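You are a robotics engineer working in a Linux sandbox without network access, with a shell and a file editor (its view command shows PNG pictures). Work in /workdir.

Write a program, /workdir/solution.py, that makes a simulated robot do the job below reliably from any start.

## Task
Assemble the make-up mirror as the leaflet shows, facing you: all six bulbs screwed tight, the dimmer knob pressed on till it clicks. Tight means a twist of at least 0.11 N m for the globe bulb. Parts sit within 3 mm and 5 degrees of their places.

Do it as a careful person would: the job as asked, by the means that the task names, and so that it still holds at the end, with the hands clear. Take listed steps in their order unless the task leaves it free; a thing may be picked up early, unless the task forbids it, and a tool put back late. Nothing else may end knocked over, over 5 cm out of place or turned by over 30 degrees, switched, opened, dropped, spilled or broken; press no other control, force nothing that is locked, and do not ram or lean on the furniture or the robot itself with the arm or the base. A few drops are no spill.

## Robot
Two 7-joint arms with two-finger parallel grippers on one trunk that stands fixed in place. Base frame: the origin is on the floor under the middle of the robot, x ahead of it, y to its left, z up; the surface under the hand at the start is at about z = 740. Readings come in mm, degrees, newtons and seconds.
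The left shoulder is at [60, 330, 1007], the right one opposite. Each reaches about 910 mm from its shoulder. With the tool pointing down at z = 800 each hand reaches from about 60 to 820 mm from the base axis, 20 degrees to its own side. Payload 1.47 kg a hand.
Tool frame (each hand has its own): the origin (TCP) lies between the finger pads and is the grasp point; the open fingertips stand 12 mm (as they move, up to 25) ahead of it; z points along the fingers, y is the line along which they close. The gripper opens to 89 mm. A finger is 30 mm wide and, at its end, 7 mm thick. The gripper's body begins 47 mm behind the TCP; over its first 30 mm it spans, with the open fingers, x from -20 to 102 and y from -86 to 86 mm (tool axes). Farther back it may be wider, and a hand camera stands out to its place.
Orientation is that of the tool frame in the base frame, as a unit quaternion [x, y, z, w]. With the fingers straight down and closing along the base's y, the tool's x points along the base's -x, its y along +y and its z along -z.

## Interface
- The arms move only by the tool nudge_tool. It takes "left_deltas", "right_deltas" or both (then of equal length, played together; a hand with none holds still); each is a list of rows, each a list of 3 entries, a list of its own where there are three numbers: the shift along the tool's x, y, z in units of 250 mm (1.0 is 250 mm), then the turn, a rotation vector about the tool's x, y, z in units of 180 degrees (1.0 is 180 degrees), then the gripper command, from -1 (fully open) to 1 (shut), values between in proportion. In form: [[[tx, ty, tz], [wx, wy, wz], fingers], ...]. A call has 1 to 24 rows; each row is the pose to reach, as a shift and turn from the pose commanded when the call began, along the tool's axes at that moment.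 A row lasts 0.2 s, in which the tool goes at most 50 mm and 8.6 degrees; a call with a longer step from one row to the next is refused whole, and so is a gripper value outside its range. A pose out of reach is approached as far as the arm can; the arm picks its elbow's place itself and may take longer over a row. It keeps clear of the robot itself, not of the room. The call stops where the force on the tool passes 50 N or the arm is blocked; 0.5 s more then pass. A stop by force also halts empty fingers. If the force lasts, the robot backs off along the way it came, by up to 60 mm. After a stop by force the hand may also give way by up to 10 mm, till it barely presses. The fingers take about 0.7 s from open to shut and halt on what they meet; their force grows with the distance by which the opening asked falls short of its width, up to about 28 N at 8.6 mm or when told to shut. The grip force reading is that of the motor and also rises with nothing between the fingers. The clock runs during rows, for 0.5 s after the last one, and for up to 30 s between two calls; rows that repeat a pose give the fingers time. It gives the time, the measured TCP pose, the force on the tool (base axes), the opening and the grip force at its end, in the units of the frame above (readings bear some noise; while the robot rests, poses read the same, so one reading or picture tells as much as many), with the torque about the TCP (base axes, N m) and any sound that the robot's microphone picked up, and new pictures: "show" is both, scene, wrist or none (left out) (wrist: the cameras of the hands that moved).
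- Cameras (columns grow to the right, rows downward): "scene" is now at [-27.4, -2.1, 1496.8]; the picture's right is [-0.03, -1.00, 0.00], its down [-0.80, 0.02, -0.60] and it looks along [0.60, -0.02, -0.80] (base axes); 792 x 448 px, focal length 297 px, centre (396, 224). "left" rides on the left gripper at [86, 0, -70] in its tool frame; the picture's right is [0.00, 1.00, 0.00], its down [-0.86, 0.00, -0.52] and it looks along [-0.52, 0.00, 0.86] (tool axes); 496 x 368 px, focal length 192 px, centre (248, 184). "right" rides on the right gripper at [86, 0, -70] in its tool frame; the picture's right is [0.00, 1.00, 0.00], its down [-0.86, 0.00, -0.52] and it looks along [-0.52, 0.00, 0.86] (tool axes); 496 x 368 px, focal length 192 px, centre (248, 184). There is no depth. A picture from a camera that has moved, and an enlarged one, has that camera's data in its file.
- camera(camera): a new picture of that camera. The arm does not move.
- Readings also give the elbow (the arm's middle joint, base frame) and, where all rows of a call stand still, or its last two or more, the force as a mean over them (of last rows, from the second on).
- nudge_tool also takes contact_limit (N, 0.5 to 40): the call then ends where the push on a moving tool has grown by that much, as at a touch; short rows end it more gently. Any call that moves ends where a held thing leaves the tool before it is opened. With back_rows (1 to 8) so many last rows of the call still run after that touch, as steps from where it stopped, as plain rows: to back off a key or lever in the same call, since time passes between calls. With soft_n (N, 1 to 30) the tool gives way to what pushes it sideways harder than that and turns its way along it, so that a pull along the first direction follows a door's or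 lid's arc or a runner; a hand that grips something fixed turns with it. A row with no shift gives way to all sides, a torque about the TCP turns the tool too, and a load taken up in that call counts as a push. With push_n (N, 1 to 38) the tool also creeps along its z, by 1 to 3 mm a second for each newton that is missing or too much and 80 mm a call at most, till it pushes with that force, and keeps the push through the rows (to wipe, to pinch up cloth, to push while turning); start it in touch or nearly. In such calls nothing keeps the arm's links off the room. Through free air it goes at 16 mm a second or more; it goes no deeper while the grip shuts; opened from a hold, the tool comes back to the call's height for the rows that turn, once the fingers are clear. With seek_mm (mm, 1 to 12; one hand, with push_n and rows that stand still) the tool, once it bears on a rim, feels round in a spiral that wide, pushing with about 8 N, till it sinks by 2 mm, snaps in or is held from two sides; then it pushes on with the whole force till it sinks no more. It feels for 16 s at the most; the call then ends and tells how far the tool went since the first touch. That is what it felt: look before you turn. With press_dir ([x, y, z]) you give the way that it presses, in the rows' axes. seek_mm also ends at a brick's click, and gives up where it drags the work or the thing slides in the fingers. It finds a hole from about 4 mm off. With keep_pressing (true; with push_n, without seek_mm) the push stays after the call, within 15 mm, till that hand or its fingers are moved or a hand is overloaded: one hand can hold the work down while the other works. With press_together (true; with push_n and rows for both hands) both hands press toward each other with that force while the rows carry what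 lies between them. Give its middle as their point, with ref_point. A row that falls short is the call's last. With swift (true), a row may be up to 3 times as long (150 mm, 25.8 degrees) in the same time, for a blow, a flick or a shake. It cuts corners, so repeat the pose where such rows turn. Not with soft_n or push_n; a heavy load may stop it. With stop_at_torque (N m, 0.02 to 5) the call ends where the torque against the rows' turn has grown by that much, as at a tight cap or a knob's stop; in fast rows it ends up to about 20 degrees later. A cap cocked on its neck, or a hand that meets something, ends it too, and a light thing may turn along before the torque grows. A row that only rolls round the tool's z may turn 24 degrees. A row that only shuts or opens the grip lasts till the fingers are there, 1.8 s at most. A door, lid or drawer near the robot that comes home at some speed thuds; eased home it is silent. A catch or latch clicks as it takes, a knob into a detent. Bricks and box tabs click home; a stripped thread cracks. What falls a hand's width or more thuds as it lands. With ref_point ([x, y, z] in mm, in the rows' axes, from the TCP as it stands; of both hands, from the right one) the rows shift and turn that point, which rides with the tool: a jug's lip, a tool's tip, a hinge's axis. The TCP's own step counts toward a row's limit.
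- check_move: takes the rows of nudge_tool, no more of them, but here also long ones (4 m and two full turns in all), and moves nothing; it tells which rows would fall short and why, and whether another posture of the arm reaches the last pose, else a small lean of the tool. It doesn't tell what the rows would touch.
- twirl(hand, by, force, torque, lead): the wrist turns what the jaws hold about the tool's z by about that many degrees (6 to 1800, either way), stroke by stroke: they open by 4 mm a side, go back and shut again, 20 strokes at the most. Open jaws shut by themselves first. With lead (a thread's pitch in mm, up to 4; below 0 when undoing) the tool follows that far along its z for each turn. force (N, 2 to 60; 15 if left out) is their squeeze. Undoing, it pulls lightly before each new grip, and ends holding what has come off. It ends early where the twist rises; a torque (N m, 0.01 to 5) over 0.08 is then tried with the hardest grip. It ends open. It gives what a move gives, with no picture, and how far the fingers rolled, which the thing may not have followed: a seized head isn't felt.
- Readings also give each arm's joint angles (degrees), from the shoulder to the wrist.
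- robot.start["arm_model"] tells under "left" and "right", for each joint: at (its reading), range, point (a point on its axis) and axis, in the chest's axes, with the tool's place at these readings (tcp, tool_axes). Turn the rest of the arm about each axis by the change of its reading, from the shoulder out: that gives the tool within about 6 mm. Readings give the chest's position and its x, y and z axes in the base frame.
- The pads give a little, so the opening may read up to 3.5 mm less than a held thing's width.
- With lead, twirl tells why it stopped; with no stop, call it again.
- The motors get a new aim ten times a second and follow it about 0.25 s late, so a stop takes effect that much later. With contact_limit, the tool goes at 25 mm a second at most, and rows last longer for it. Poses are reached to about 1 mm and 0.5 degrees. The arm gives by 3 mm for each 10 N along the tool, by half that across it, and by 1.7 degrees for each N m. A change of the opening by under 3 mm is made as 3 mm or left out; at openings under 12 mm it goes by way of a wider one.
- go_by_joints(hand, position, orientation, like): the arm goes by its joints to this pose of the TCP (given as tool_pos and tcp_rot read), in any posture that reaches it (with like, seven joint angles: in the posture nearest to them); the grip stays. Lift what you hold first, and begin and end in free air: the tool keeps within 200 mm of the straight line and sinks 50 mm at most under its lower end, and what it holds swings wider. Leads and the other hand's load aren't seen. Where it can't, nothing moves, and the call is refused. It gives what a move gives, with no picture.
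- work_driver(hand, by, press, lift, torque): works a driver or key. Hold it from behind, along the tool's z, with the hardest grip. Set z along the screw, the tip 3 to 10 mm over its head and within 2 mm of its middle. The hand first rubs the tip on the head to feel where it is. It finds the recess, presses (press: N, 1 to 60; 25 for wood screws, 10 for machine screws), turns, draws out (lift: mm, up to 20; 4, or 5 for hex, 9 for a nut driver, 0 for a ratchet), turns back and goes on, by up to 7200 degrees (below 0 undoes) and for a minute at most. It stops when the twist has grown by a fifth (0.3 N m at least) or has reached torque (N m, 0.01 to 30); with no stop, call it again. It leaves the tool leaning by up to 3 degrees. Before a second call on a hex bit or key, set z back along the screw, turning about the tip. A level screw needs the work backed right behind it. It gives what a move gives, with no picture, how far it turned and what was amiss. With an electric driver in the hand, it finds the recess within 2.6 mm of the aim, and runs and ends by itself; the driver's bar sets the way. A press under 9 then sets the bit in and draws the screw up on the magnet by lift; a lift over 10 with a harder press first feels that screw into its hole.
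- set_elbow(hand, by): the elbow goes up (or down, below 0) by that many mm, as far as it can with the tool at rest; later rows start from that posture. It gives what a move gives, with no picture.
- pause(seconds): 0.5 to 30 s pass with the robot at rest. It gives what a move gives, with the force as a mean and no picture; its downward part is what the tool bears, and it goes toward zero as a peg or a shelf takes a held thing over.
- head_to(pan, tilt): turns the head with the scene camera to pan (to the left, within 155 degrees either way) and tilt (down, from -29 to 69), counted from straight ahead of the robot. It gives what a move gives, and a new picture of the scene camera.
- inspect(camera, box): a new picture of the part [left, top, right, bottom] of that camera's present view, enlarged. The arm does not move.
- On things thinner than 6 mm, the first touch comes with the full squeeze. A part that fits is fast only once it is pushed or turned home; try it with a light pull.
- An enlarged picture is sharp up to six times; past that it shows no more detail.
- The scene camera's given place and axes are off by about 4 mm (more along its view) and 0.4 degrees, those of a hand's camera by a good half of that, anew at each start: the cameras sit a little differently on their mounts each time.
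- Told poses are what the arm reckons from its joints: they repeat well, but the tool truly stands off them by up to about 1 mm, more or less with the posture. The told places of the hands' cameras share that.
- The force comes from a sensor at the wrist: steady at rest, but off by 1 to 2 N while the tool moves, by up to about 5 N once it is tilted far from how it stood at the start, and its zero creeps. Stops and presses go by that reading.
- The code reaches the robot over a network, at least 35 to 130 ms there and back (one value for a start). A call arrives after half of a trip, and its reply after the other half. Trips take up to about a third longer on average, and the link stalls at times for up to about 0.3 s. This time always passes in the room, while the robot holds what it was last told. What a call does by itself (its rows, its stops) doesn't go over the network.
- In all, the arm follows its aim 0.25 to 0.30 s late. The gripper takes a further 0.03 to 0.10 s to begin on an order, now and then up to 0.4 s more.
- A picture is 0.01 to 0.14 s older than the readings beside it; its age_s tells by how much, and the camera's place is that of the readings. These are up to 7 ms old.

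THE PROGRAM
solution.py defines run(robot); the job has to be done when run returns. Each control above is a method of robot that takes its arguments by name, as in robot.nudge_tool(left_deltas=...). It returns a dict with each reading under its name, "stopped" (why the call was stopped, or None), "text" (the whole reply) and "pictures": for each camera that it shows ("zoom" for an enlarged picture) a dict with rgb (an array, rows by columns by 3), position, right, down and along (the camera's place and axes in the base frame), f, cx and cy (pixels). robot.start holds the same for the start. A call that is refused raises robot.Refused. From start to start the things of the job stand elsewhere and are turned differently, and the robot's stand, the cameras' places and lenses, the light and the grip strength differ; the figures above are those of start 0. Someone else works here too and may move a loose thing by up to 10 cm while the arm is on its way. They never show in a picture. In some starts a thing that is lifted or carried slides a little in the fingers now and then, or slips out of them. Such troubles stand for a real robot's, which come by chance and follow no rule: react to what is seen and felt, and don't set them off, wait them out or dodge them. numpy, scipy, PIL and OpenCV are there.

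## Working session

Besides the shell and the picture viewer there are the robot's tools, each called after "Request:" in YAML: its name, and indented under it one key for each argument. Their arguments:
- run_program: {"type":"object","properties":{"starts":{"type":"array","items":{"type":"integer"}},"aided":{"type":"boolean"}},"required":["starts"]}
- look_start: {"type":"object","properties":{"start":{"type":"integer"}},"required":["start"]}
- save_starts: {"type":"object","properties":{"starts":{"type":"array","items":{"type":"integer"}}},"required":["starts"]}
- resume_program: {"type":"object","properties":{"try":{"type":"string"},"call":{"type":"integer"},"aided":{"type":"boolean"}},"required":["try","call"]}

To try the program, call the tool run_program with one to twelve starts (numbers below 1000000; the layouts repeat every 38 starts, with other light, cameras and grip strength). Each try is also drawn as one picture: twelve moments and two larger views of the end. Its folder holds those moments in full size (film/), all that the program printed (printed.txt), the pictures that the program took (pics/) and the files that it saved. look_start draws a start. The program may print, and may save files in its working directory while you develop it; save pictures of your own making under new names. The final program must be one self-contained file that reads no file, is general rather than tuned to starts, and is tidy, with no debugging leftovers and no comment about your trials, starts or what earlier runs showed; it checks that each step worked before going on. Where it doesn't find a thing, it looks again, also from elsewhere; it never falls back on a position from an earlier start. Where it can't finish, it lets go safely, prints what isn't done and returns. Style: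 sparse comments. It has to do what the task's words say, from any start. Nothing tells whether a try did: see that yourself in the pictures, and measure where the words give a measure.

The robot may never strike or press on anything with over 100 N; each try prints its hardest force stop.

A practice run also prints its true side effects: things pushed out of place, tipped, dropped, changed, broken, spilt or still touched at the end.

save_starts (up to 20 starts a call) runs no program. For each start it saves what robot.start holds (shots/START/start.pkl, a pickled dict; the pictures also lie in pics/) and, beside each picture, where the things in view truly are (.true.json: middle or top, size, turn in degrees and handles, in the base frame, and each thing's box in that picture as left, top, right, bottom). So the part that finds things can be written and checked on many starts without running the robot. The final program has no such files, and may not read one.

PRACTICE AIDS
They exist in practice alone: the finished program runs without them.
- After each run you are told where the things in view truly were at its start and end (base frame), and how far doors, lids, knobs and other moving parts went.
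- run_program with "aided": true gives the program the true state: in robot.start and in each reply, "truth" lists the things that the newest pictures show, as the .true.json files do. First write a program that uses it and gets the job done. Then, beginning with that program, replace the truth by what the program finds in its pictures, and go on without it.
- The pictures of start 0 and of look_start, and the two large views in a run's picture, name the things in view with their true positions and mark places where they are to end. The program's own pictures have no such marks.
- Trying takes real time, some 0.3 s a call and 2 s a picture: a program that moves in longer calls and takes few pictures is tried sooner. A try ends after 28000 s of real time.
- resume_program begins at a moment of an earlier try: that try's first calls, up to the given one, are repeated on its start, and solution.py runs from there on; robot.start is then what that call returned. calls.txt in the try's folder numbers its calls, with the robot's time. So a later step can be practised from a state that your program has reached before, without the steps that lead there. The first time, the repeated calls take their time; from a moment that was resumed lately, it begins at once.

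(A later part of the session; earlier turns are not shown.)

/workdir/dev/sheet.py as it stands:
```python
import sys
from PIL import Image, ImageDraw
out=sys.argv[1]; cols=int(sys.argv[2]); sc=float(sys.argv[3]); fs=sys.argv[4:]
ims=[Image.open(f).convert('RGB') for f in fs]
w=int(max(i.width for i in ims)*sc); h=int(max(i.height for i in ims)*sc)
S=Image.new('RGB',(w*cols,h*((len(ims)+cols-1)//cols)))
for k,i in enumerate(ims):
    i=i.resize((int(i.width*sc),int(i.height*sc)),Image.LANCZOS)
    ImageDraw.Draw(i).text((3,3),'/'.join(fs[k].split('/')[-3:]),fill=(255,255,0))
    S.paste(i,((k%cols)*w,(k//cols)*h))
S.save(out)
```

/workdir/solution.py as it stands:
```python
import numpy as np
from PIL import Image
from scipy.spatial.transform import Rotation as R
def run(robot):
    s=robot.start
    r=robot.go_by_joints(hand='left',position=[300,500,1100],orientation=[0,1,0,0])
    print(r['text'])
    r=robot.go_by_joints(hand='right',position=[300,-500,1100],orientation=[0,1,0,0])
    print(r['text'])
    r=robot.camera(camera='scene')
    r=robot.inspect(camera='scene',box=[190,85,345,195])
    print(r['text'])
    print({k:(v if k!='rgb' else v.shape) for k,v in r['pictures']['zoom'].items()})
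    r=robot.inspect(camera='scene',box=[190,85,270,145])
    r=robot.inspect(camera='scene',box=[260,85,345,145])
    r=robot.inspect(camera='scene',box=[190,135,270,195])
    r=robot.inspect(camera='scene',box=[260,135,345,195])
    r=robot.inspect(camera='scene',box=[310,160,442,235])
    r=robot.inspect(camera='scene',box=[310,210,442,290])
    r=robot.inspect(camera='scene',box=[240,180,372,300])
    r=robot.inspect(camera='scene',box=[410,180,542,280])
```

View /workdir/v/a.png

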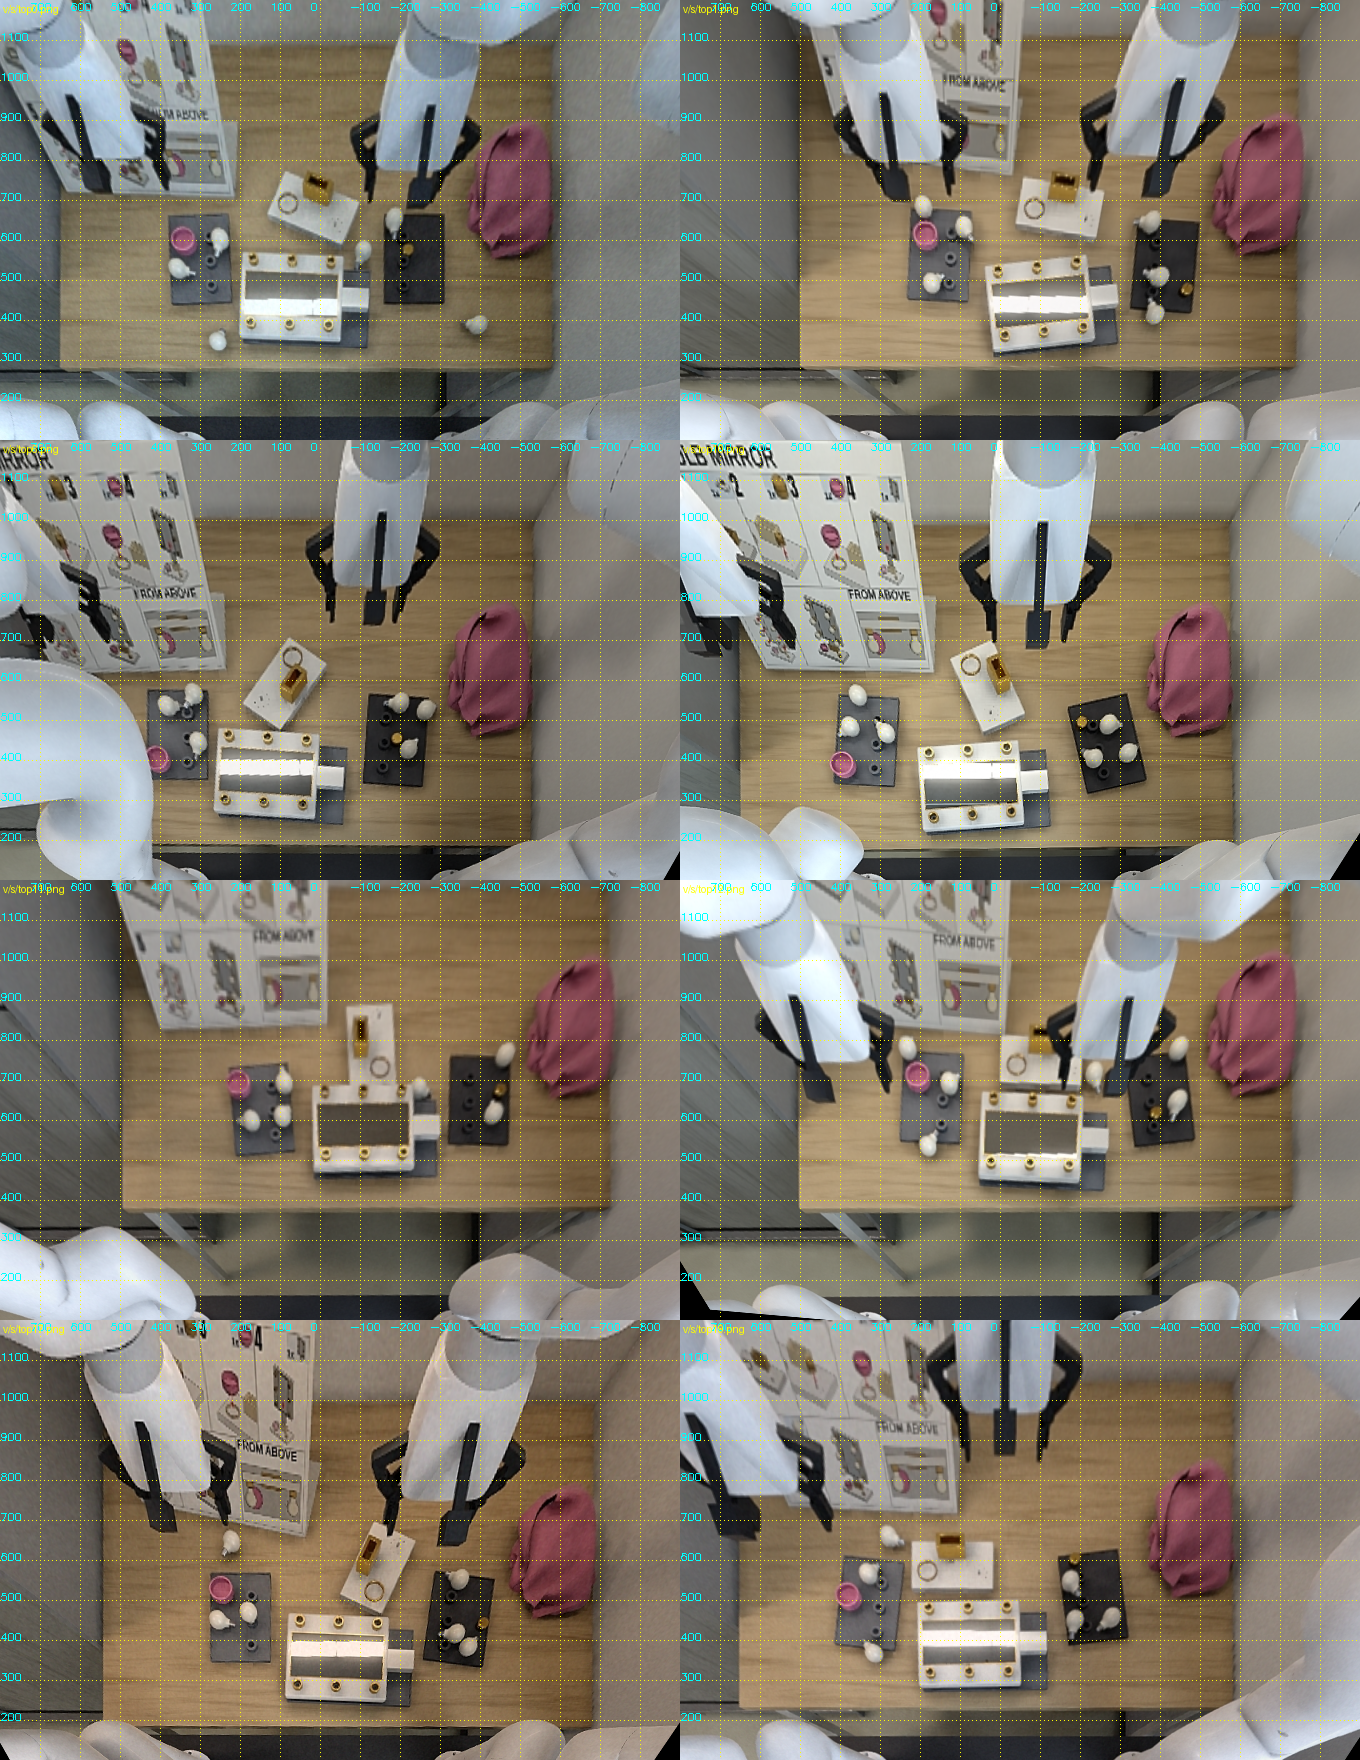

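```bash
cd /workdir; cat > dev/k0.py <<'E'
import pickle,numpy as np
from scipy.spatial.transform import Rotation as R
np.set_printoptions(precision=2,suppress=True,linewidth=150)
def fk(m,q):
    Rm=np.eye(3);t=np.zeros(3);pts=[];ax=[]
    for i in range(7):
        p=np.array(m['point'][i]);a=np.array(m['axis'][i]);a=a/np.linalg.norm(a)
        pts.append(Rm@p+t);ax.append(Rm@a)
        r=R.from_rotvec(a*np.radians(q[i]-m['at'][i])).as_matrix()
        t=t+Rm@(p-r@p);Rm=Rm@r
    return Rm@m['tcp']+t,Rm@np.array(m['tool_axes']).T,np.array(pts),np.array(ax)
s=pickle.load(open('shots/0/start.pkl','rb'))
for h in ['left','right']:
    m=s['arm_model'][h]
    for x in fk(m,np.zeros(7)): print(x)
    for k in [5,11,16]:
        s2=pickle.load(open(f'shots/{k}/start.pkl','rb'))
        p,Rr,_,_=fk(m,s2[h+'_joint angles']); print(p+s['chest position'],s2[h+'_tool_pos'])
print(fk(s['arm_model']['left'],[54.4, -68.4, -40.2, 121.6, -41.2, 114.3, -162.9])[0]+s['chest position'])
print(fk(s['arm_model']['right'],[51.2, -43.5, -31.6, 120.9, -26.1, 97.7, -159.6])[2]+s['chest position'])
E
python3 dev/k0.py
```

```text
[-40.9  330.1  882.32]
[[-1. -0.  0.]
 [ 0. -1.  0.]
 [ 0.  0.  1.]]
[[ 60.   330.     0.  ]
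 [ 60.   330.     0.  ]
 [ 59.98 329.99 293.01]
 [112.48 330.   293.  ]
 [ 34.98 330.03 635.55]
 [ 34.98 330.03 635.55]
 [-40.97 330.03 732.52]]
[[ 0.  0. -1.]
 [-0.  1.  0.]
 [-0. -0. -1.]
 [-0.  1. -0.]
 [-0. -0. -1.]
 [-0.  1. -0.]
 [-0. -0. -1.]]
[ 452.25  354.25 1002.8 ] [452.0, 354.5, 1003.2]
[ 456.55  660.52 1087.56] [456.4, 660.7, 1088.4]
[ 448.08  208.03 1000.35] [448.1, 208.4, 1000.4]
[ -40.99 -329.95  882.25]
[[-1.  0.  0.]
 [-0. -1.  0.]
 [ 0.  0.  1.]]
[[  60.   -330.      0.  ]
 [  60.   -330.      0.  ]
 [  59.99 -329.97  293.04]
 [ 112.52 -330.03  292.98]
 [  35.05 -330.    635.45]
 [  35.05 -330.    635.45]
 [ -40.97 -329.98  732.45]]
[[ 0.  0.  1.]
 [-0.  1.  0.]
 [-0.  0.  1.]
 [ 0.  1. -0.]
 [ 0.  0.  1.]
 [-0.  1. -0.]
 [ 0.  0.  1.]]
[ 448.98 -112.84 1052.41] [449.1, -113.1, 1052.4]
[ 337.48 -618.47 1071.55] [337.5, -618.4, 1071.4]
[ 518.64 -211.28  990.82] [518.4, -210.7, 991.2]
[ 300.5   499.74 1099.44]
[[  60.   -330.   1006.8 ]
 [  60.   -330.   1006.8 ]
 [ -66.41 -487.2  1219.36]
 [ -24.57 -479.17 1250.09]
 [ 288.03 -369.37 1366.35]
 [ 288.03 -369.37 1366.35]
 [ 360.61 -346.36 1269.46]]
```

```bash
cd /workdir; cat > dev/x0.py <<'E'
import time, pickle
import numpy as np
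from scipy.spatial.transform import Rotation as Rot
np.set_printoptions(precision=2,suppress=True,linewidth=170)
def unit(v): v=np.asarray(v,float); return v/np.linalg.norm(v)
def rot(axis,deg): return Rot.from_rotvec(unit(axis)*np.radians(deg)).as_matrix()
def axes(z,x):
    z=unit(z); x=np.asarray(x,float); x=unit(x-z*(x@z)); return np.column_stack([x,np.cross(z,x),z])
DOWN=axes([0,0,-1],[-1,0,0])
def down(yaw=0): return rot([0,0,1],yaw)@DOWN
class X:
    def __init__(s,robot):
        s.robot=robot; s.r=robot.start; s.cmd={}; s.g={}
        for h in('left','right'):
            s.cmd[h]=s.pose(h); s.g[h]=-1 if s.r[h+'_opening']>80 else 1
    def pose(s,h): return np.array(s.r[h+'_tool_pos']),Rot.from_quat(s.r[h+'_tcp_rot']).as_matrix()
    def show(s,h,tag=''):
        r=s.r; extra=[l for l in r['text'].split('\n') if not l.startswith(('t:','left_','right_','chest','head pan','truth'))]
        print(f"{tag} t={r['t']} {h} p={r[h+'_tool_pos']} F={r[h+'_contact_force']} T={r[h+'_torque']} op={r[h+'_opening']} gf={r[h+'_gripper_force']} q={r[h+'_joint angles']} el={r[h+'_elbow']}",' | '.join(extra))
    def call(s,name,h,tag='',**k):
        s.r=getattr(s.robot,name)(**k); s.cmd[h]=s.pose(h); s.show(h,tag or name); return s.r
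    def go(s,h,p,R,like=None,tag=''):
        k={} if like is None else {'like':list(map(float,like))}
        return s.call('go_by_joints',h,tag,hand=h,position=list(map(float,p)),orientation=Rot.from_matrix(R).as_quat().tolist(),**k)
    def move(s,h,p=None,R=None,op=None,step=45,turn=8,hold=0,tag='',d=None,**k):
        p0,R0=s.cmd[h]; p=p0 if p is None else np.asarray(p,float); R=R0 if R is None else R
        if d is not None: p=p+np.asarray(d,float)
        if op is not None: s.g[h]=float(np.clip(1-2*op/89,-1,1))
        w=Rot.from_matrix(R0.T@R).as_rotvec()
        n=int(max(1,np.ceil(np.linalg.norm(p-p0)/step),np.ceil(np.degrees(np.linalg.norm(w))/turn)))
        P=[(p0+(p-p0)*i/n,R0@Rot.from_rotvec(w*i/n).as_matrix()) for i in range(1,n+1)]; P+=[P[-1]]*hold
        while P:
            a,P=P[:24],P[24:]; p0,R0=s.cmd[h]
            rows=[[(R0.T@(q-p0)/250).tolist(),(Rot.from_matrix(R0.T@Q).as_rotvec()/np.pi).tolist(),s.g[h]] for q,Q in a]
            s.r=s.robot.nudge_tool(**{h+'_deltas':rows},**k)
            s.cmd[h]=s.pose(h) if s.r['stopped'] or 'push_n' in k or 'soft_n' in k else a[-1]
            if s.r['stopped']: break
        s.show(h,tag or 'move'); return s.r
    def zoom(s,h,P,z=6):
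        c=s.cam(h); v=np.asarray(P,float)-c[0]; u=248+191.9*(v@c[1])/(v@c[3]); w=184+191.9*(v@c[2])/(v@c[3])
        a,b=248/z,184/z; u=np.clip(u,a,496-a); w=np.clip(w,b,368-b)
        r=s.robot.inspect(camera=h,box=[int(u-a),int(w-b),int(u+a),int(w+b)]); return r
    def cam(s,h):
        p,R=s.pose(h); return p+R@[86.5,0,-70.3],R[:,1],R@[-.856,0,-.517],R@[-.517,0,.856]
    def look(s,h,P,dist=130,yaw=0,tilt=0,z=(3,)):
        R=down(yaw)@rot([0,1,0],tilt); p=np.asarray(P,float)-R@(np.array([86.5,0,-70.3])+dist*np.array([-.517,0,.856]))
        s.move(h,p,R); s.robot.camera(camera=h)
        for k in z: s.zoom(h,P,k)
E
cat dev/x0.py > solution.py; cat >> solution.py <<'E'
def run(robot):
    x=X(robot); print(robot.start.keys())
    r=robot.check_move(right_deltas=[[[0,0,0.5],[0,0,0],-1],[[0,0.5,0.5],[0,0.3,0],-1]]); print(r)
    x.move('left',[450,330,1000])
    x.look('right',[628,-45,765],190,z=(6,))
    x.look('right',[695,6,794],170,tilt=31,z=(2,))
    x.look('right',[672,16,760],230,tilt=31,z=(2,))
    x.look('right',[565,-215,760],190,z=(6,))
    x.look('right',[500,-203,761],190,tilt=31,z=(6,))
    x.look('right',[386,-377,758],190,tilt=31,z=(4,))
    x.look('right',[510,-30,806],170,tilt=31,z=(6,))
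    x.look('right',[435,36,790],270,tilt=31,z=())
    x.look('right',[435,-80,765],190,yaw=90,tilt=-25,z=(2,))
    x.move('right',[450,-150,950],down(0))
    x.look('left',[582,330,765],190,z=(3,))
    x.look('left',[435,150,765],190,yaw=-90,tilt=-25,z=(2,))
E
```

```text
(no output)
```

Request:
run_program:
  starts: [0]
  aided: true

```text
start 0: the program ran to its end; ended at 33 s after 35 calls; force stops 1, the hardest at 59 N; side effects: none; picture: runs/004_start0/film.png
truly, at the start (base frame, mm): mirror foot middle [672.0, 16.0, 767.0], turned -113.0 degrees; mirror frame middle [435.0, 36.0, 789.0], turned -2.0 degrees; ring dish middle [582.0, 330.0, 761.0], turned -88.0 degrees; dimmer knob middle [565.0, -215.0, 757.0], turned -179.0 degrees; globe bulb middle [352.0, 247.0, 756.0], turned 23.0 degrees; globe bulb middle [514.0, 334.0, 764.0], turned -65.0 degrees; globe bulb middle [576.0, 245.0, 766.0], turned 118.0 degrees; globe bulb middle [625.0, -181.0, 764.0], turned 157.0 degrees; globe bulb middle [554.0, -101.0, 756.0], turned 68.0 degrees; globe bulb middle [386.0, -377.0, 756.0], turned 124.0 degrees; grey bulb board middle [554.0, 299.0, 750.0], turned -88.0 degrees; black bulb board middle [555.0, -235.0, 750.0], turned -90.0 degrees; frame rest middle [434.0, 32.0, 756.0], turned -92.0 degrees; bulb mirror leaflet middle [815.0, 420.0, 873.0], turned -92.0 degrees
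truly, at the end (base frame, mm): mirror foot middle [672.0, 16.0, 767.0], turned -113.0 degrees; mirror frame middle [435.0, 36.0, 789.0], turned -2.0 degrees; ring dish middle [582.0, 330.0, 761.0], turned -88.0 degrees; dimmer knob middle [521.0, -305.0, 757.0], turned -173.0 degrees; globe bulb middle [352.0, 247.0, 756.0], turned 23.0 degrees; globe bulb middle [514.0, 334.0, 764.0], turned -65.0 degrees; globe bulb middle [576.0, 245.0, 766.0], turned 118.0 degrees; globe bulb middle [577.0, -274.0, 764.0], turned -139.0 degrees; globe bulb middle [554.0, -101.0, 756.0], turned 68.0 degrees; globe bulb middle [385.0, -377.0, 756.0], turned 130.0 degrees; grey bulb board middle [554.0, 299.0, 750.0], turned -88.0 degrees; frame rest middle [434.0, 32.0, 756.0], turned -92.0 degrees; black bulb board middle [512.0, -328.0, 750.0], turned -84.0 degrees; bulb mirror leaflet middle [815.0, 420.0, 873.0], turned -92.0 degrees
, -175.2] el=[192.0, -280.0, 1268.9] right joints allow a turn about the tool's z of: [360.0, 0.0]
move t=16.1 right p=[423.9, -351.1, 771.1] F=[1.8, 0.4, 3.2] T=[0.16, -0.1, -0.07] op=89.9 gf=1.7 q=[-41.0, 9.8, 36.1, 143.6, -7.6, 36.8, -177.7] el=[149.1, -367.0, 1289.1] right joints allow a turn about the tool's z of: [360.0, 0.0] | stops so far: 1, the hardest at 59 N | stopped in row 5 (right hand): the force on the tool passed its limit at 59 N (the readings are from after the stop); the commanded pose is now the measured one
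move t=18.7 right p=[546.7, -32.4, 867.9] F=[0.8, 0.0, -0.3] T=[0.02, 0.12, 0.04] op=88.8 gf=0.1 q=[8.0, 57.9, 36.9, 54.1, -12.6, 101.2, -141.9] el=[323.9, -260.9, 1127.1] right joints allow a turn about the tool's z of: [340.0, -40.0] | stops so far: 1, the hardest at 59 N
move t=20.4 right p=[472.4, 35.5, 953.4] F=[0.4, 0.2, 0.6] T=[0.0, 0.02, 0.05] op=88.8 gf=0.0 q=[10.9, 47.3, 41.7, 61.1, -6.8, 102.6, -132.0] el=[291.0, -250.1, 1176.8] right joints allow a turn about the tool's z of: [330.0, -50.0] | stops so far: 1, the hardest at 59 N
move t=24.4 right p=[438.9, -97.5, 863.0] F=[0.3, 0.0, 0.1] T=[0.0, 0.04, 0.03] op=88.8 gf=0.0 q=[-47.1, 117.7, 114.2, 129.7, -91.3, 109.3, -175.2] el=[279.0, -494.9, 890.1] right hand out of reach, approached as far as the arm can: row 11 (row 11: joint 2, 7 at its end (1 is at the shoulder); short by 8.0 mm and 4.0 degrees) | right joints allow a turn about the tool's z of: [350.0, 0.0] | stops so far: 1, the hardest at 59 N
move t=27.7 right p=[465.8, -108.7, 967.9] F=[-0.1, 0.1, 0.0] T=[0.0, -0.02, 0.02] op=88.8 gf=0.1 q=[-31.2, 76.5, 111.1, 98.8, -64.6, 117.6, -87.9] el=[325.0, -434.0, 1093.9] right joints allow a turn about the tool's z of: [300.0, -90.0] | stops so far: 1, the hardest at 59 N
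move t=29.5 left p=[570.1, 329.9, 857.3] F=[0.2, 0.4, 0.3] T=[-0.04, 0.01, 0.01] op=88.8 gf=0.1 q=[120.2, -34.1, -112.8, 114.5, -37.8, 57.2, -153.8] el=[192.9, 461.9, 1238.1] left joints allow a turn about the tool's z of: [30.0, -350.0] | stops so far: 1, the hardest at 59 N
move t=32.3 left p=[490.7, 252.4, 850.3] F=[0.2, -0.4, 0.0] T=[0.05, 0.03, -0.01] op=88.8 gf=0.2 q=[108.2, -115.0, -70.0, 132.8, -92.3, 106.0, -175.2] el=[192.1, 574.1, 898.9] left hand out of reach, approached as far as the arm can: row 8 (row 8: joint 2, 7 at its end (1 is at the shoulder); short by 15.0 mm and 8.0 degrees) | left joints allow a turn about the tool's z of: [0.0, -350.0] | stops so far: 1, the hardest at 59 N
```

```bash
cd /workdir; head -c 5000 runs/004_start0/printed.txt; ls runs/004_start0/pics/*.png
```

```text
dict_keys(['stopped', 'text', 't', 'left_tool_pos', 'left_tcp_rot', 'left_contact_force', 'left_torque', 'left_opening', 'left_gripper_force', 'left_joint angles', 'left_elbow', 'right_tool_pos', 'right_tcp_rot', 'right_contact_force', 'right_torque', 'right_opening', 'right_gripper_force', 'right_joint angles', 'right_elbow', 'chest position', 'chest axes', 'head pan, tilt', 'truth', 'pictures', 'arm_model'])
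{'stopped': None, 'text': 'every row is in reach', 'every row is in reach': '', 'truth': [{'name': 'mirror foot', 'centre': [672.0, 16.0, 767.0], 'size': [200.0, 115.0, 54.0], 'yaw': -113.0, 'tilt': 0, 'foot_top_z': [740.0, 794.0]}, {'name': 'mirror frame', 'centre': [435.0, 36.0, 789.0], 'size': [196.0, 302.0, 34.0], 'yaw': -2.0, 'tilt': 0, 'foot_top_z': [772.0, 806.0]}, {'name': 'ring dish', 'centre': [582.0, 330.0, 761.0], 'size': [56.0, 56.0, 26.0], 'yaw': -88.0, 'tilt': 0, 'foot_top_z': [748.0, 774.0]}, {'name': 'dimmer knob', 'centre': [565.0, -215.0, 757.0], 'size': [26.0, 26.0, 18.0], 'yaw': -179.0, 'tilt': 0, 'foot_top_z': [748.0, 766.0]}, {'name': 'globe bulb', 'centre': [352.0, 247.0, 756.0], 'size': [40.0, 40.0, 60.0], 'yaw': 23.0, 'tilt': 69, 'foot_top_z': [723.0, 790.0]}, {'name': 'globe bulb', 'centre': [514.0, 334.0, 764.0], 'size': [40.0, 40.0, 60.0], 'yaw': -65.0, 'tilt': 69, 'foot_top_z': [731.0, 796.0]}, {'name': 'globe bulb', 'centre': [576.0, 245.0, 766.0], 'size': [40.0, 40.0, 60.0], 'yaw': 118.0, 'tilt': 79, 'foot_top_z': [737.0, 794.0]}, {'name': 'globe bulb', 'centre': [625.0, -181.0, 764.0], 'size': [40.0, 40.0, 60.0], 'yaw': 157.0, 'tilt': 69, 'foot_top_z': [731.0, 796.0]}, {'name': 'globe bulb', 'centre': [554.0, -101.0, 756.0], 'size': [40.0, 40.0, 60.0], 'yaw': 68.0, 'tilt': 69, 'foot_top_z': [723.0, 788.0]}, {'name': 'globe bulb', 'centre': [386.0, -377.0, 756.0], 'size': [40.0, 40.0, 60.0], 'yaw': 124.0, 'tilt': 69, 'foot_top_z': [720.0, 792.0]}, {'name': 'grey bulb board', 'centre': [554.0, 299.0, 750.0], 'size': [150.0, 220.0, 21.0], 'yaw': -88.0, 'tilt': 0, 'foot_top_z': [740.0, 761.0]}, {'name': 'black bulb board', 'centre': [555.0, -235.0, 750.0], 'size': [150.0, 220.0, 21.0], 'yaw': -90.0, 'tilt': 0, 'foot_top_z': [740.0, 761.0]}, {'name':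 'frame rest', 'centre': [434.0, 32.0, 756.0], 'size': [310.0, 190.0, 32.0], 'yaw': -92.0, 'tilt': 0, 'foot_top_z': [740.0, 772.0]}, {'name': 'bulb mirror leaflet', 'centre': [815.0, 420.0, 873.0], 'size': [420.0, 193.0, 265.0], 'yaw': -92.0, 'tilt': 0, 'foot_top_z': [740.0, 1005.0]}], 'pictures': {}}
move t=1.3 left p=[450.3, 330.1, 1000.4] F=[0.1, 0.1, -0.1] T=[0.0, 0.0, 0.0] op=88.8 gf=0.1 q=[67.1, -33.0, -55.5, 126.9, -27.7, 74.9, -155.8] el=[47.0, 470.9, 1268.9] left joints allow a turn about the tool's z of: [50.0, -350.0]
move t=4.0 right p=[616.1, -45.6, 858.0] F=[0.4, -0.2, -0.4] T=[0.02, 0.05, 0.0] op=88.8 gf=0.1 q=[44.5, 38.3, -23.2, 84.3, 16.2, 60.7, -162.3] el=[231.0, -191.0, 1207.0] right joints allow a turn about the tool's z of: [360.0, -20.0]
move t=6.3 right p=[656.5, -27.6, 857.1] F=[-0.2, 0.4, -0.1] T=[-0.05, -0.02, 0.02] op=88.8 gf=0.1 q=[30.6, 64.5, -17.2, 35.1, 19.7, 92.0, -159.5] el=[313.9, -198.1, 1088.0] right hand out of reach, approached as far as the arm can: row 2 (row 2: the arm is stretched; short by 19.0 mm and 5.0 degrees) | right joints allow a turn about the tool's z of: [340.0, -20.0]
move t=8.2 right p=[627.0, -17.8, 872.7] F=[0.3, 0.0, 0.0] T=[0.02, 0.04, 0.02] op=88.8 gf=0.0 q=[35.8, 53.1, -18.0, 53.4, 19.0, 85.6, -159.8] el=[284.0, -188.9, 1143.0] right joints allow a turn about the tool's z of: [350.0, -20.0]
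move t=11.4 right p=[492.2, -248.1, 789.9] F=[0.2, -0.2, -0.3] T=[0.01, 0.01, 0.0] op=88.8 gf=0.1 q=[41.2, 9.0, -28.9, 151.5, -1.7, 1.1, -164.8] el=[145.0, -289.0, 1288.8] right joints allow a turn about the tool's z of: [360.0, -40.0]
move t=13.9 right p=[479.3, -236.4, 779.1] F=[0.0, -0.4, 0.1] T=[0.06, 0.0, 0.01] op=88.8 gf=0.1 q=[26.1, 18.3, -14.6, 126.8, 9.4, 46.5, -175.2] el=[192.0, -280.0, 1268.9] right joints allow a turn about the tool's z of: [360.0, 0.0]
move t=16.1 right p=[423.9, -351.1, 771.1] F=[1.8, 0.4, 3.2] T=[0.16, -0.1, -0.07] op=89.9 gf=1.7 q=[-41.0, 9.8, 36.1, 143.6, -7.6, 36.8, -177.7] el=[149.1, -367.0, 1289.1] right joints allow a turn about the tool's z of: [360.0, 0.0] | stops so far: 1, the hardest at 59 N | stopped in row 5 (right hand): the force on the tool passed its limit at 59 N (the readings are from after the stop); the commanded pose is now the measured one
move t=18.7 right p=[546.7, -32.4, 867.9] F=[0.8, 0.0, -0.3] T=[0.02, 0.12, 0.04] op=88.8 gf=0.1 q=[8.0, 57.9, 36.9, 54.1, -12.6, 101.2, -141.9] el=[323.9, -260.9, 1127.1] right joints allow a turn about the tool's z of: [340.0, -40.0] | stops so far: 1, the hardest at 59 N
move t=20.4 right p=[472.4, 35.5, 953.4] F=[0.4, 0.2, 0.6] T=[0.0, 0.02, 0.05] op=88.8 gf=0.0 q=[10.9, 47.3, 41.7, 61.1, -6.8, 102.6, -132.0] el=[291.0, -250.1, 1176.8] right joints allow a turn about the tool's z of: [330.runs/004_start0/pics/000_left.png
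runs/004_start0/pics/000_right.png
runs/004_start0/pics/000_scene.png
runs/004_start0/pics/004_right.png
runs/004_start0/pics/005_zoom.png
runs/004_start0/pics/008_right.png
runs/004_start0/pics/009_zoom.png
runs/004_start0/pics/011_right.png
runs/004_start0/pics/012_zoom.png
runs/004_start0/pics/015_right.png
runs/004_start0/pics/016_zoom.png
runs/004_start0/pics/018_right.png
runs/004_start0/pics/019_zoom.png
runs/004_start0/pics/021_right.png
runs/004_start0/pics/022_zoom.png
runs/004_start0/pics/025_right.png
runs/004_start0/pics/026_zoom.png
runs/004_start0/pics/028_right.png
runs/004_start0/pics/031_right.png
runs/004_start0/pics/032_zoom.png
runs/004_start0/pics/036_left.png
runs/004_start0/pics/037_zoom.png
runs/004_start0/pics/039_left.png
runs/004_start0/pics/040_zoom.png
```

View /workdir/runs/004_start0/film.png

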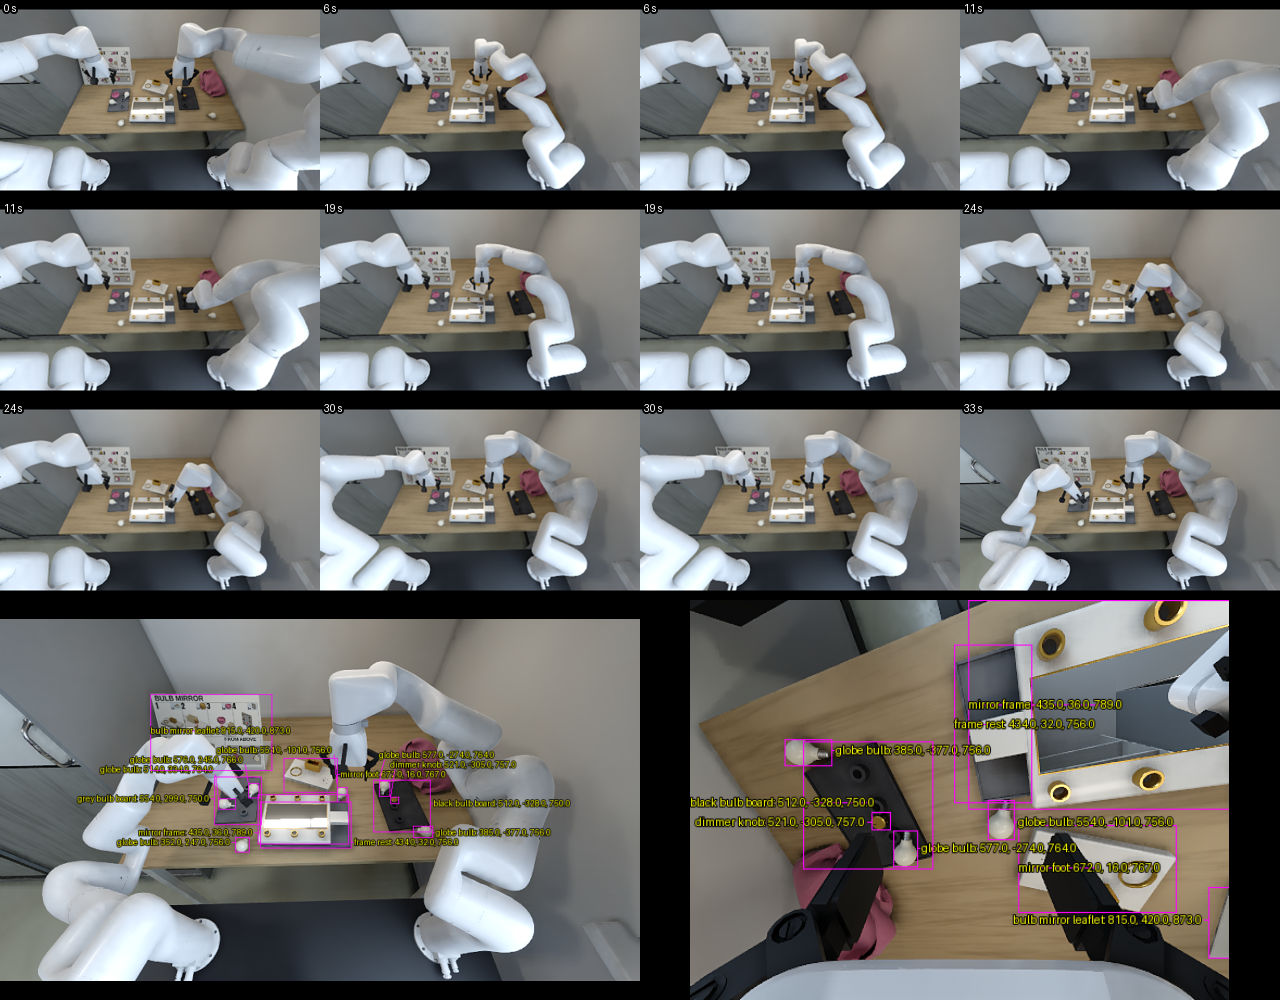

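```bash
cd /workdir; P=runs/004_start0/pics; python3 dev/sheet.py v/a.png 3 1 $P/{004_right,005_zoom,009_zoom,012_zoom,026_zoom,028_right,032_zoom,037_zoom,040_zoom}.png
```

```text
(no output)
```

View /workdir/v/a.png

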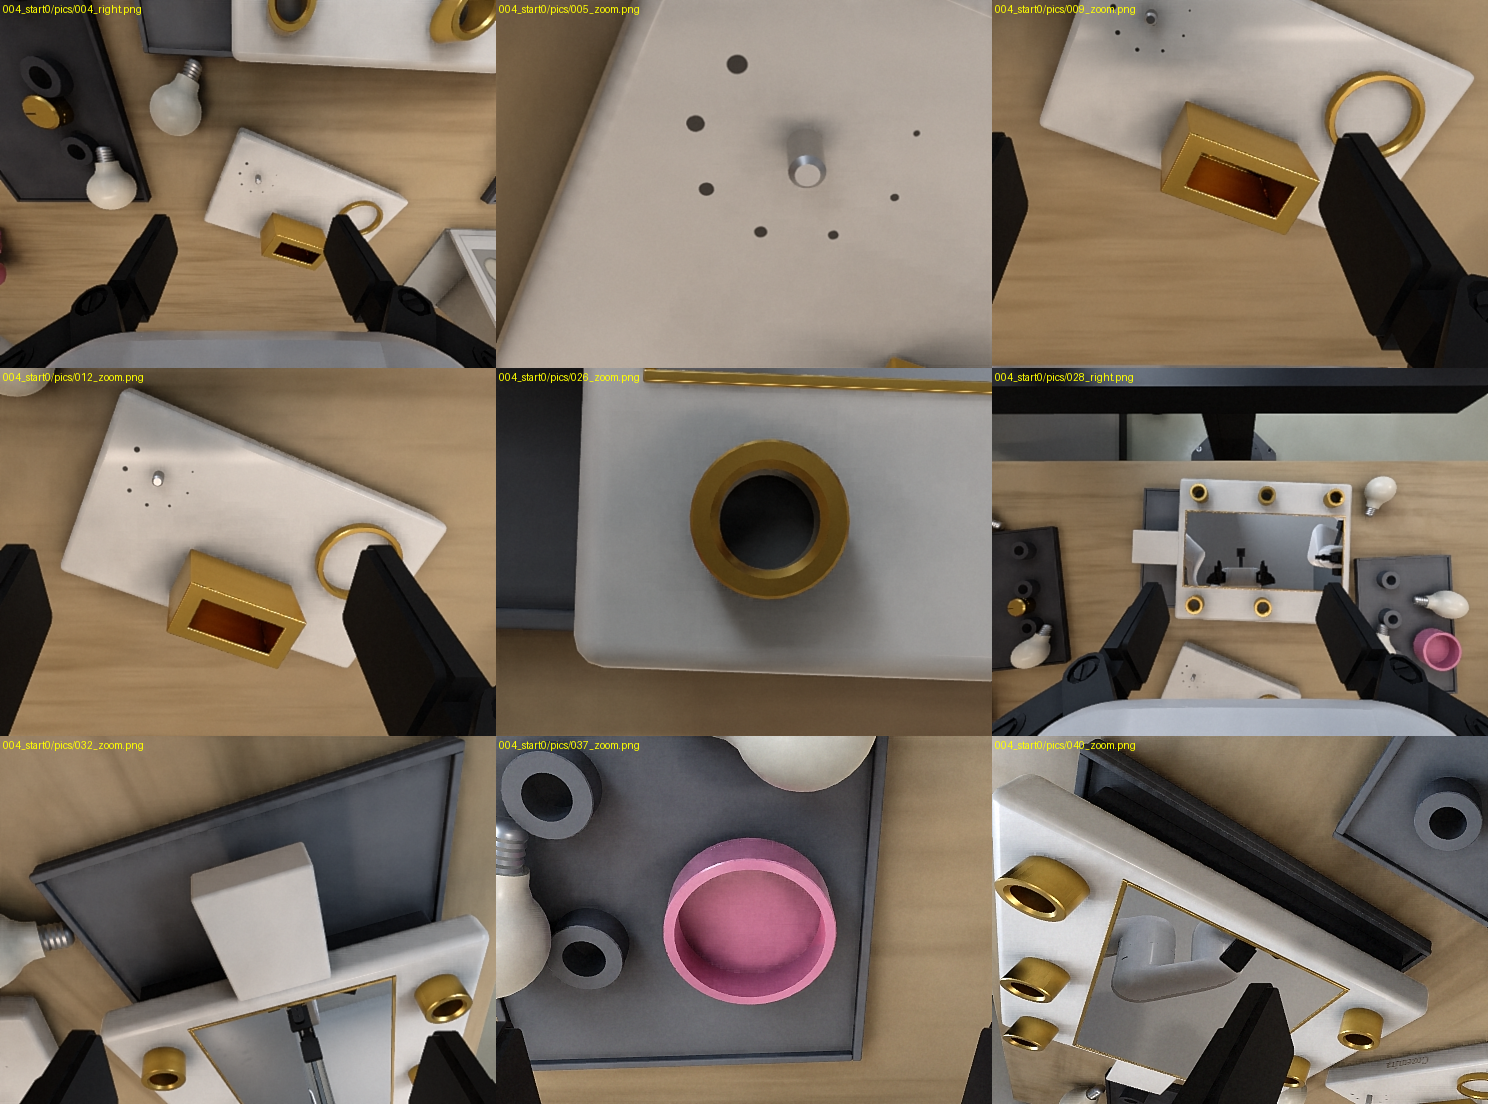

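```bash
cd /workdir; cat > dev/k1.py <<'E'
import sys; sys.path.insert(0,'dev')
from x0 import *
s=pickle.load(open('shots/0/start.pkl','rb'))
def fk(h,q):
    m=s['arm_model'][h];Rm=np.eye(3);t=np.array(s['chest position']);pts=[];ax=[]
    for i in range(7):
        p=np.array(m['point'][i]);a=unit(m['axis'][i])
        pts.append(Rm@p+t);ax.append(Rm@a)
        r=rot(a,q[i]-m['at'][i]); t=t+Rm@(p-r@p);Rm=Rm@r
    return Rm@m['tcp']+t,Rm@np.array(m['tool_axes']).T,np.array(pts),np.array(ax)
def track(h,q,q1,n=40):
    q=np.array(q,float);p0,R0,_,_=fk(h,q);p1,R1,_,_=fk(h,q1);w=Rot.from_matrix(R0.T@R1).as_rotvec()
    for i in range(1,n+1):
        pt=p0+(p1-p0)*i/n;Rt=R0@Rot.from_rotvec(w*i/n).as_matrix()
        for _ in range(3):
            p,R,P,A=fk(h,q);J=np.vstack([np.cross(A,p-P).T/1000,A.T])
            e=np.r_[(pt-p)/1000,Rot.from_matrix(Rt@R.T).as_rotvec()]
            q+=np.degrees(np.linalg.pinv(J)@e)
    print(q,fk(h,q)[2][3]);print(np.array(q1),fk(h,q1)[2][3]);print()
L=[[76.4,-23.5,-63.0,118.9,-21.8,73.4,-157.9],[67.1,-33.0,-55.5,126.9,-27.7,74.9,-155.8],[120.2,-34.1,-112.8,114.5,-37.8,57.2,-153.8]]
for a,b in zip(L,L[1:]):track('left',a,b)
L=[[54.8,-9.6,-25.2,115.4,-4.2,73.4,-148.8],[44.5,38.3,-23.2,84.3,16.2,60.7,-162.3],[30.6, 64.5, -17.2, 35.1, 19.7, 92.0, -159.5],[35.8, 53.1, -18.0, 53.4, 19.0, 85.6, -159.8],[41.2, 9.0, -28.9, 151.5, -1.7, 1.1, -164.8],[26.1, 18.3, -14.6, 126.8, 9.4, 46.5, -175.2],[-41.0, 9.8, 36.1, 143.6, -7.6, 36.8, -177.7],[8.0, 57.9, 36.9, 54.1, -12.6, 101.2, -141.9],[10.9, 47.3, 41.7, 61.1, -6.8, 102.6, -132.0]]
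for a,b in zip(L,L[1:]):track('right',a,b)
E
python3 dev/k1.py
```

```text
[  67.3   -33.16  -55.62  126.88  -27.86   74.98 -155.66] [  47.69  471.67 1268.3 ]
[  67.1  -33.   -55.5  126.9  -27.7   74.9 -155.8] [  47.44  470.88 1268.71]

[ 122.84  -30.82 -116.61  114.91  -33.75   55.23 -156.43] [ 191.78  447.67 1246.38]
[ 120.2  -34.1 -112.8  114.5  -37.8   57.2 -153.8] [ 192.93  462.23 1238.  ]

[  44.37   38.26  -23.02   84.31   16.07   60.68 -162.23] [ 231.19 -191.29 1206.92]
[  44.5   38.3  -23.2   84.3   16.2   60.7 -162.3] [ 231.04 -190.96 1206.82]

[  30.75   64.55  -17.69   35.07   20.12   92.06 -159.61] [ 314.01 -197.49 1087.52]
[  30.6   64.5  -17.2   35.1   19.7   92.  -159.5] [ 314.12 -197.78 1087.66]

[  35.99   53.15  -18.39   53.38   19.3    85.65 -159.92] [ 283.64 -188.11 1142.63]
[  35.8   53.1  -18.    53.4   19.    85.6 -159.8] [ 283.85 -188.59 1142.78]

[  45.86    9.46  -32.12  151.46    5.44    1.13 -170.3 ] [ 144.11 -283.46 1288.5 ]
[  41.2    9.   -28.9  151.5   -1.7    1.1 -164.8] [ 145.37 -289.03 1288.99]

[  31.25   18.83  -19.82  126.72   11.77   46.8  -176.95] [ 190.05 -271.95 1268.17]
[  26.1   18.3  -14.6  126.8    9.4   46.5 -175.2] [ 191.77 -280.22 1269.01]

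[  17.87    8.47  -21.26  143.6     7.49   36.79 -188.95] [ 152.98 -320.06 1289.38]
[ -41.     9.8   36.1  143.6   -7.6   36.8 -177.7] [ 149.52 -366.83 1288.28]

[   8.1    57.84   36.67   54.11  -12.42  101.18 -141.98] [ 323.35 -260.85 1127.07]
[   8.    57.9   36.9   54.1  -12.6  101.2 -141.9] [ 323.51 -261.12 1126.88]

[  10.88   47.31   41.75   61.1    -6.83  102.6  -131.98] [ 291.01 -249.99 1176.59]
[  10.9   47.3   41.7   61.1   -6.8  102.6 -132. ] [ 290.96 -249.94 1176.64]
```

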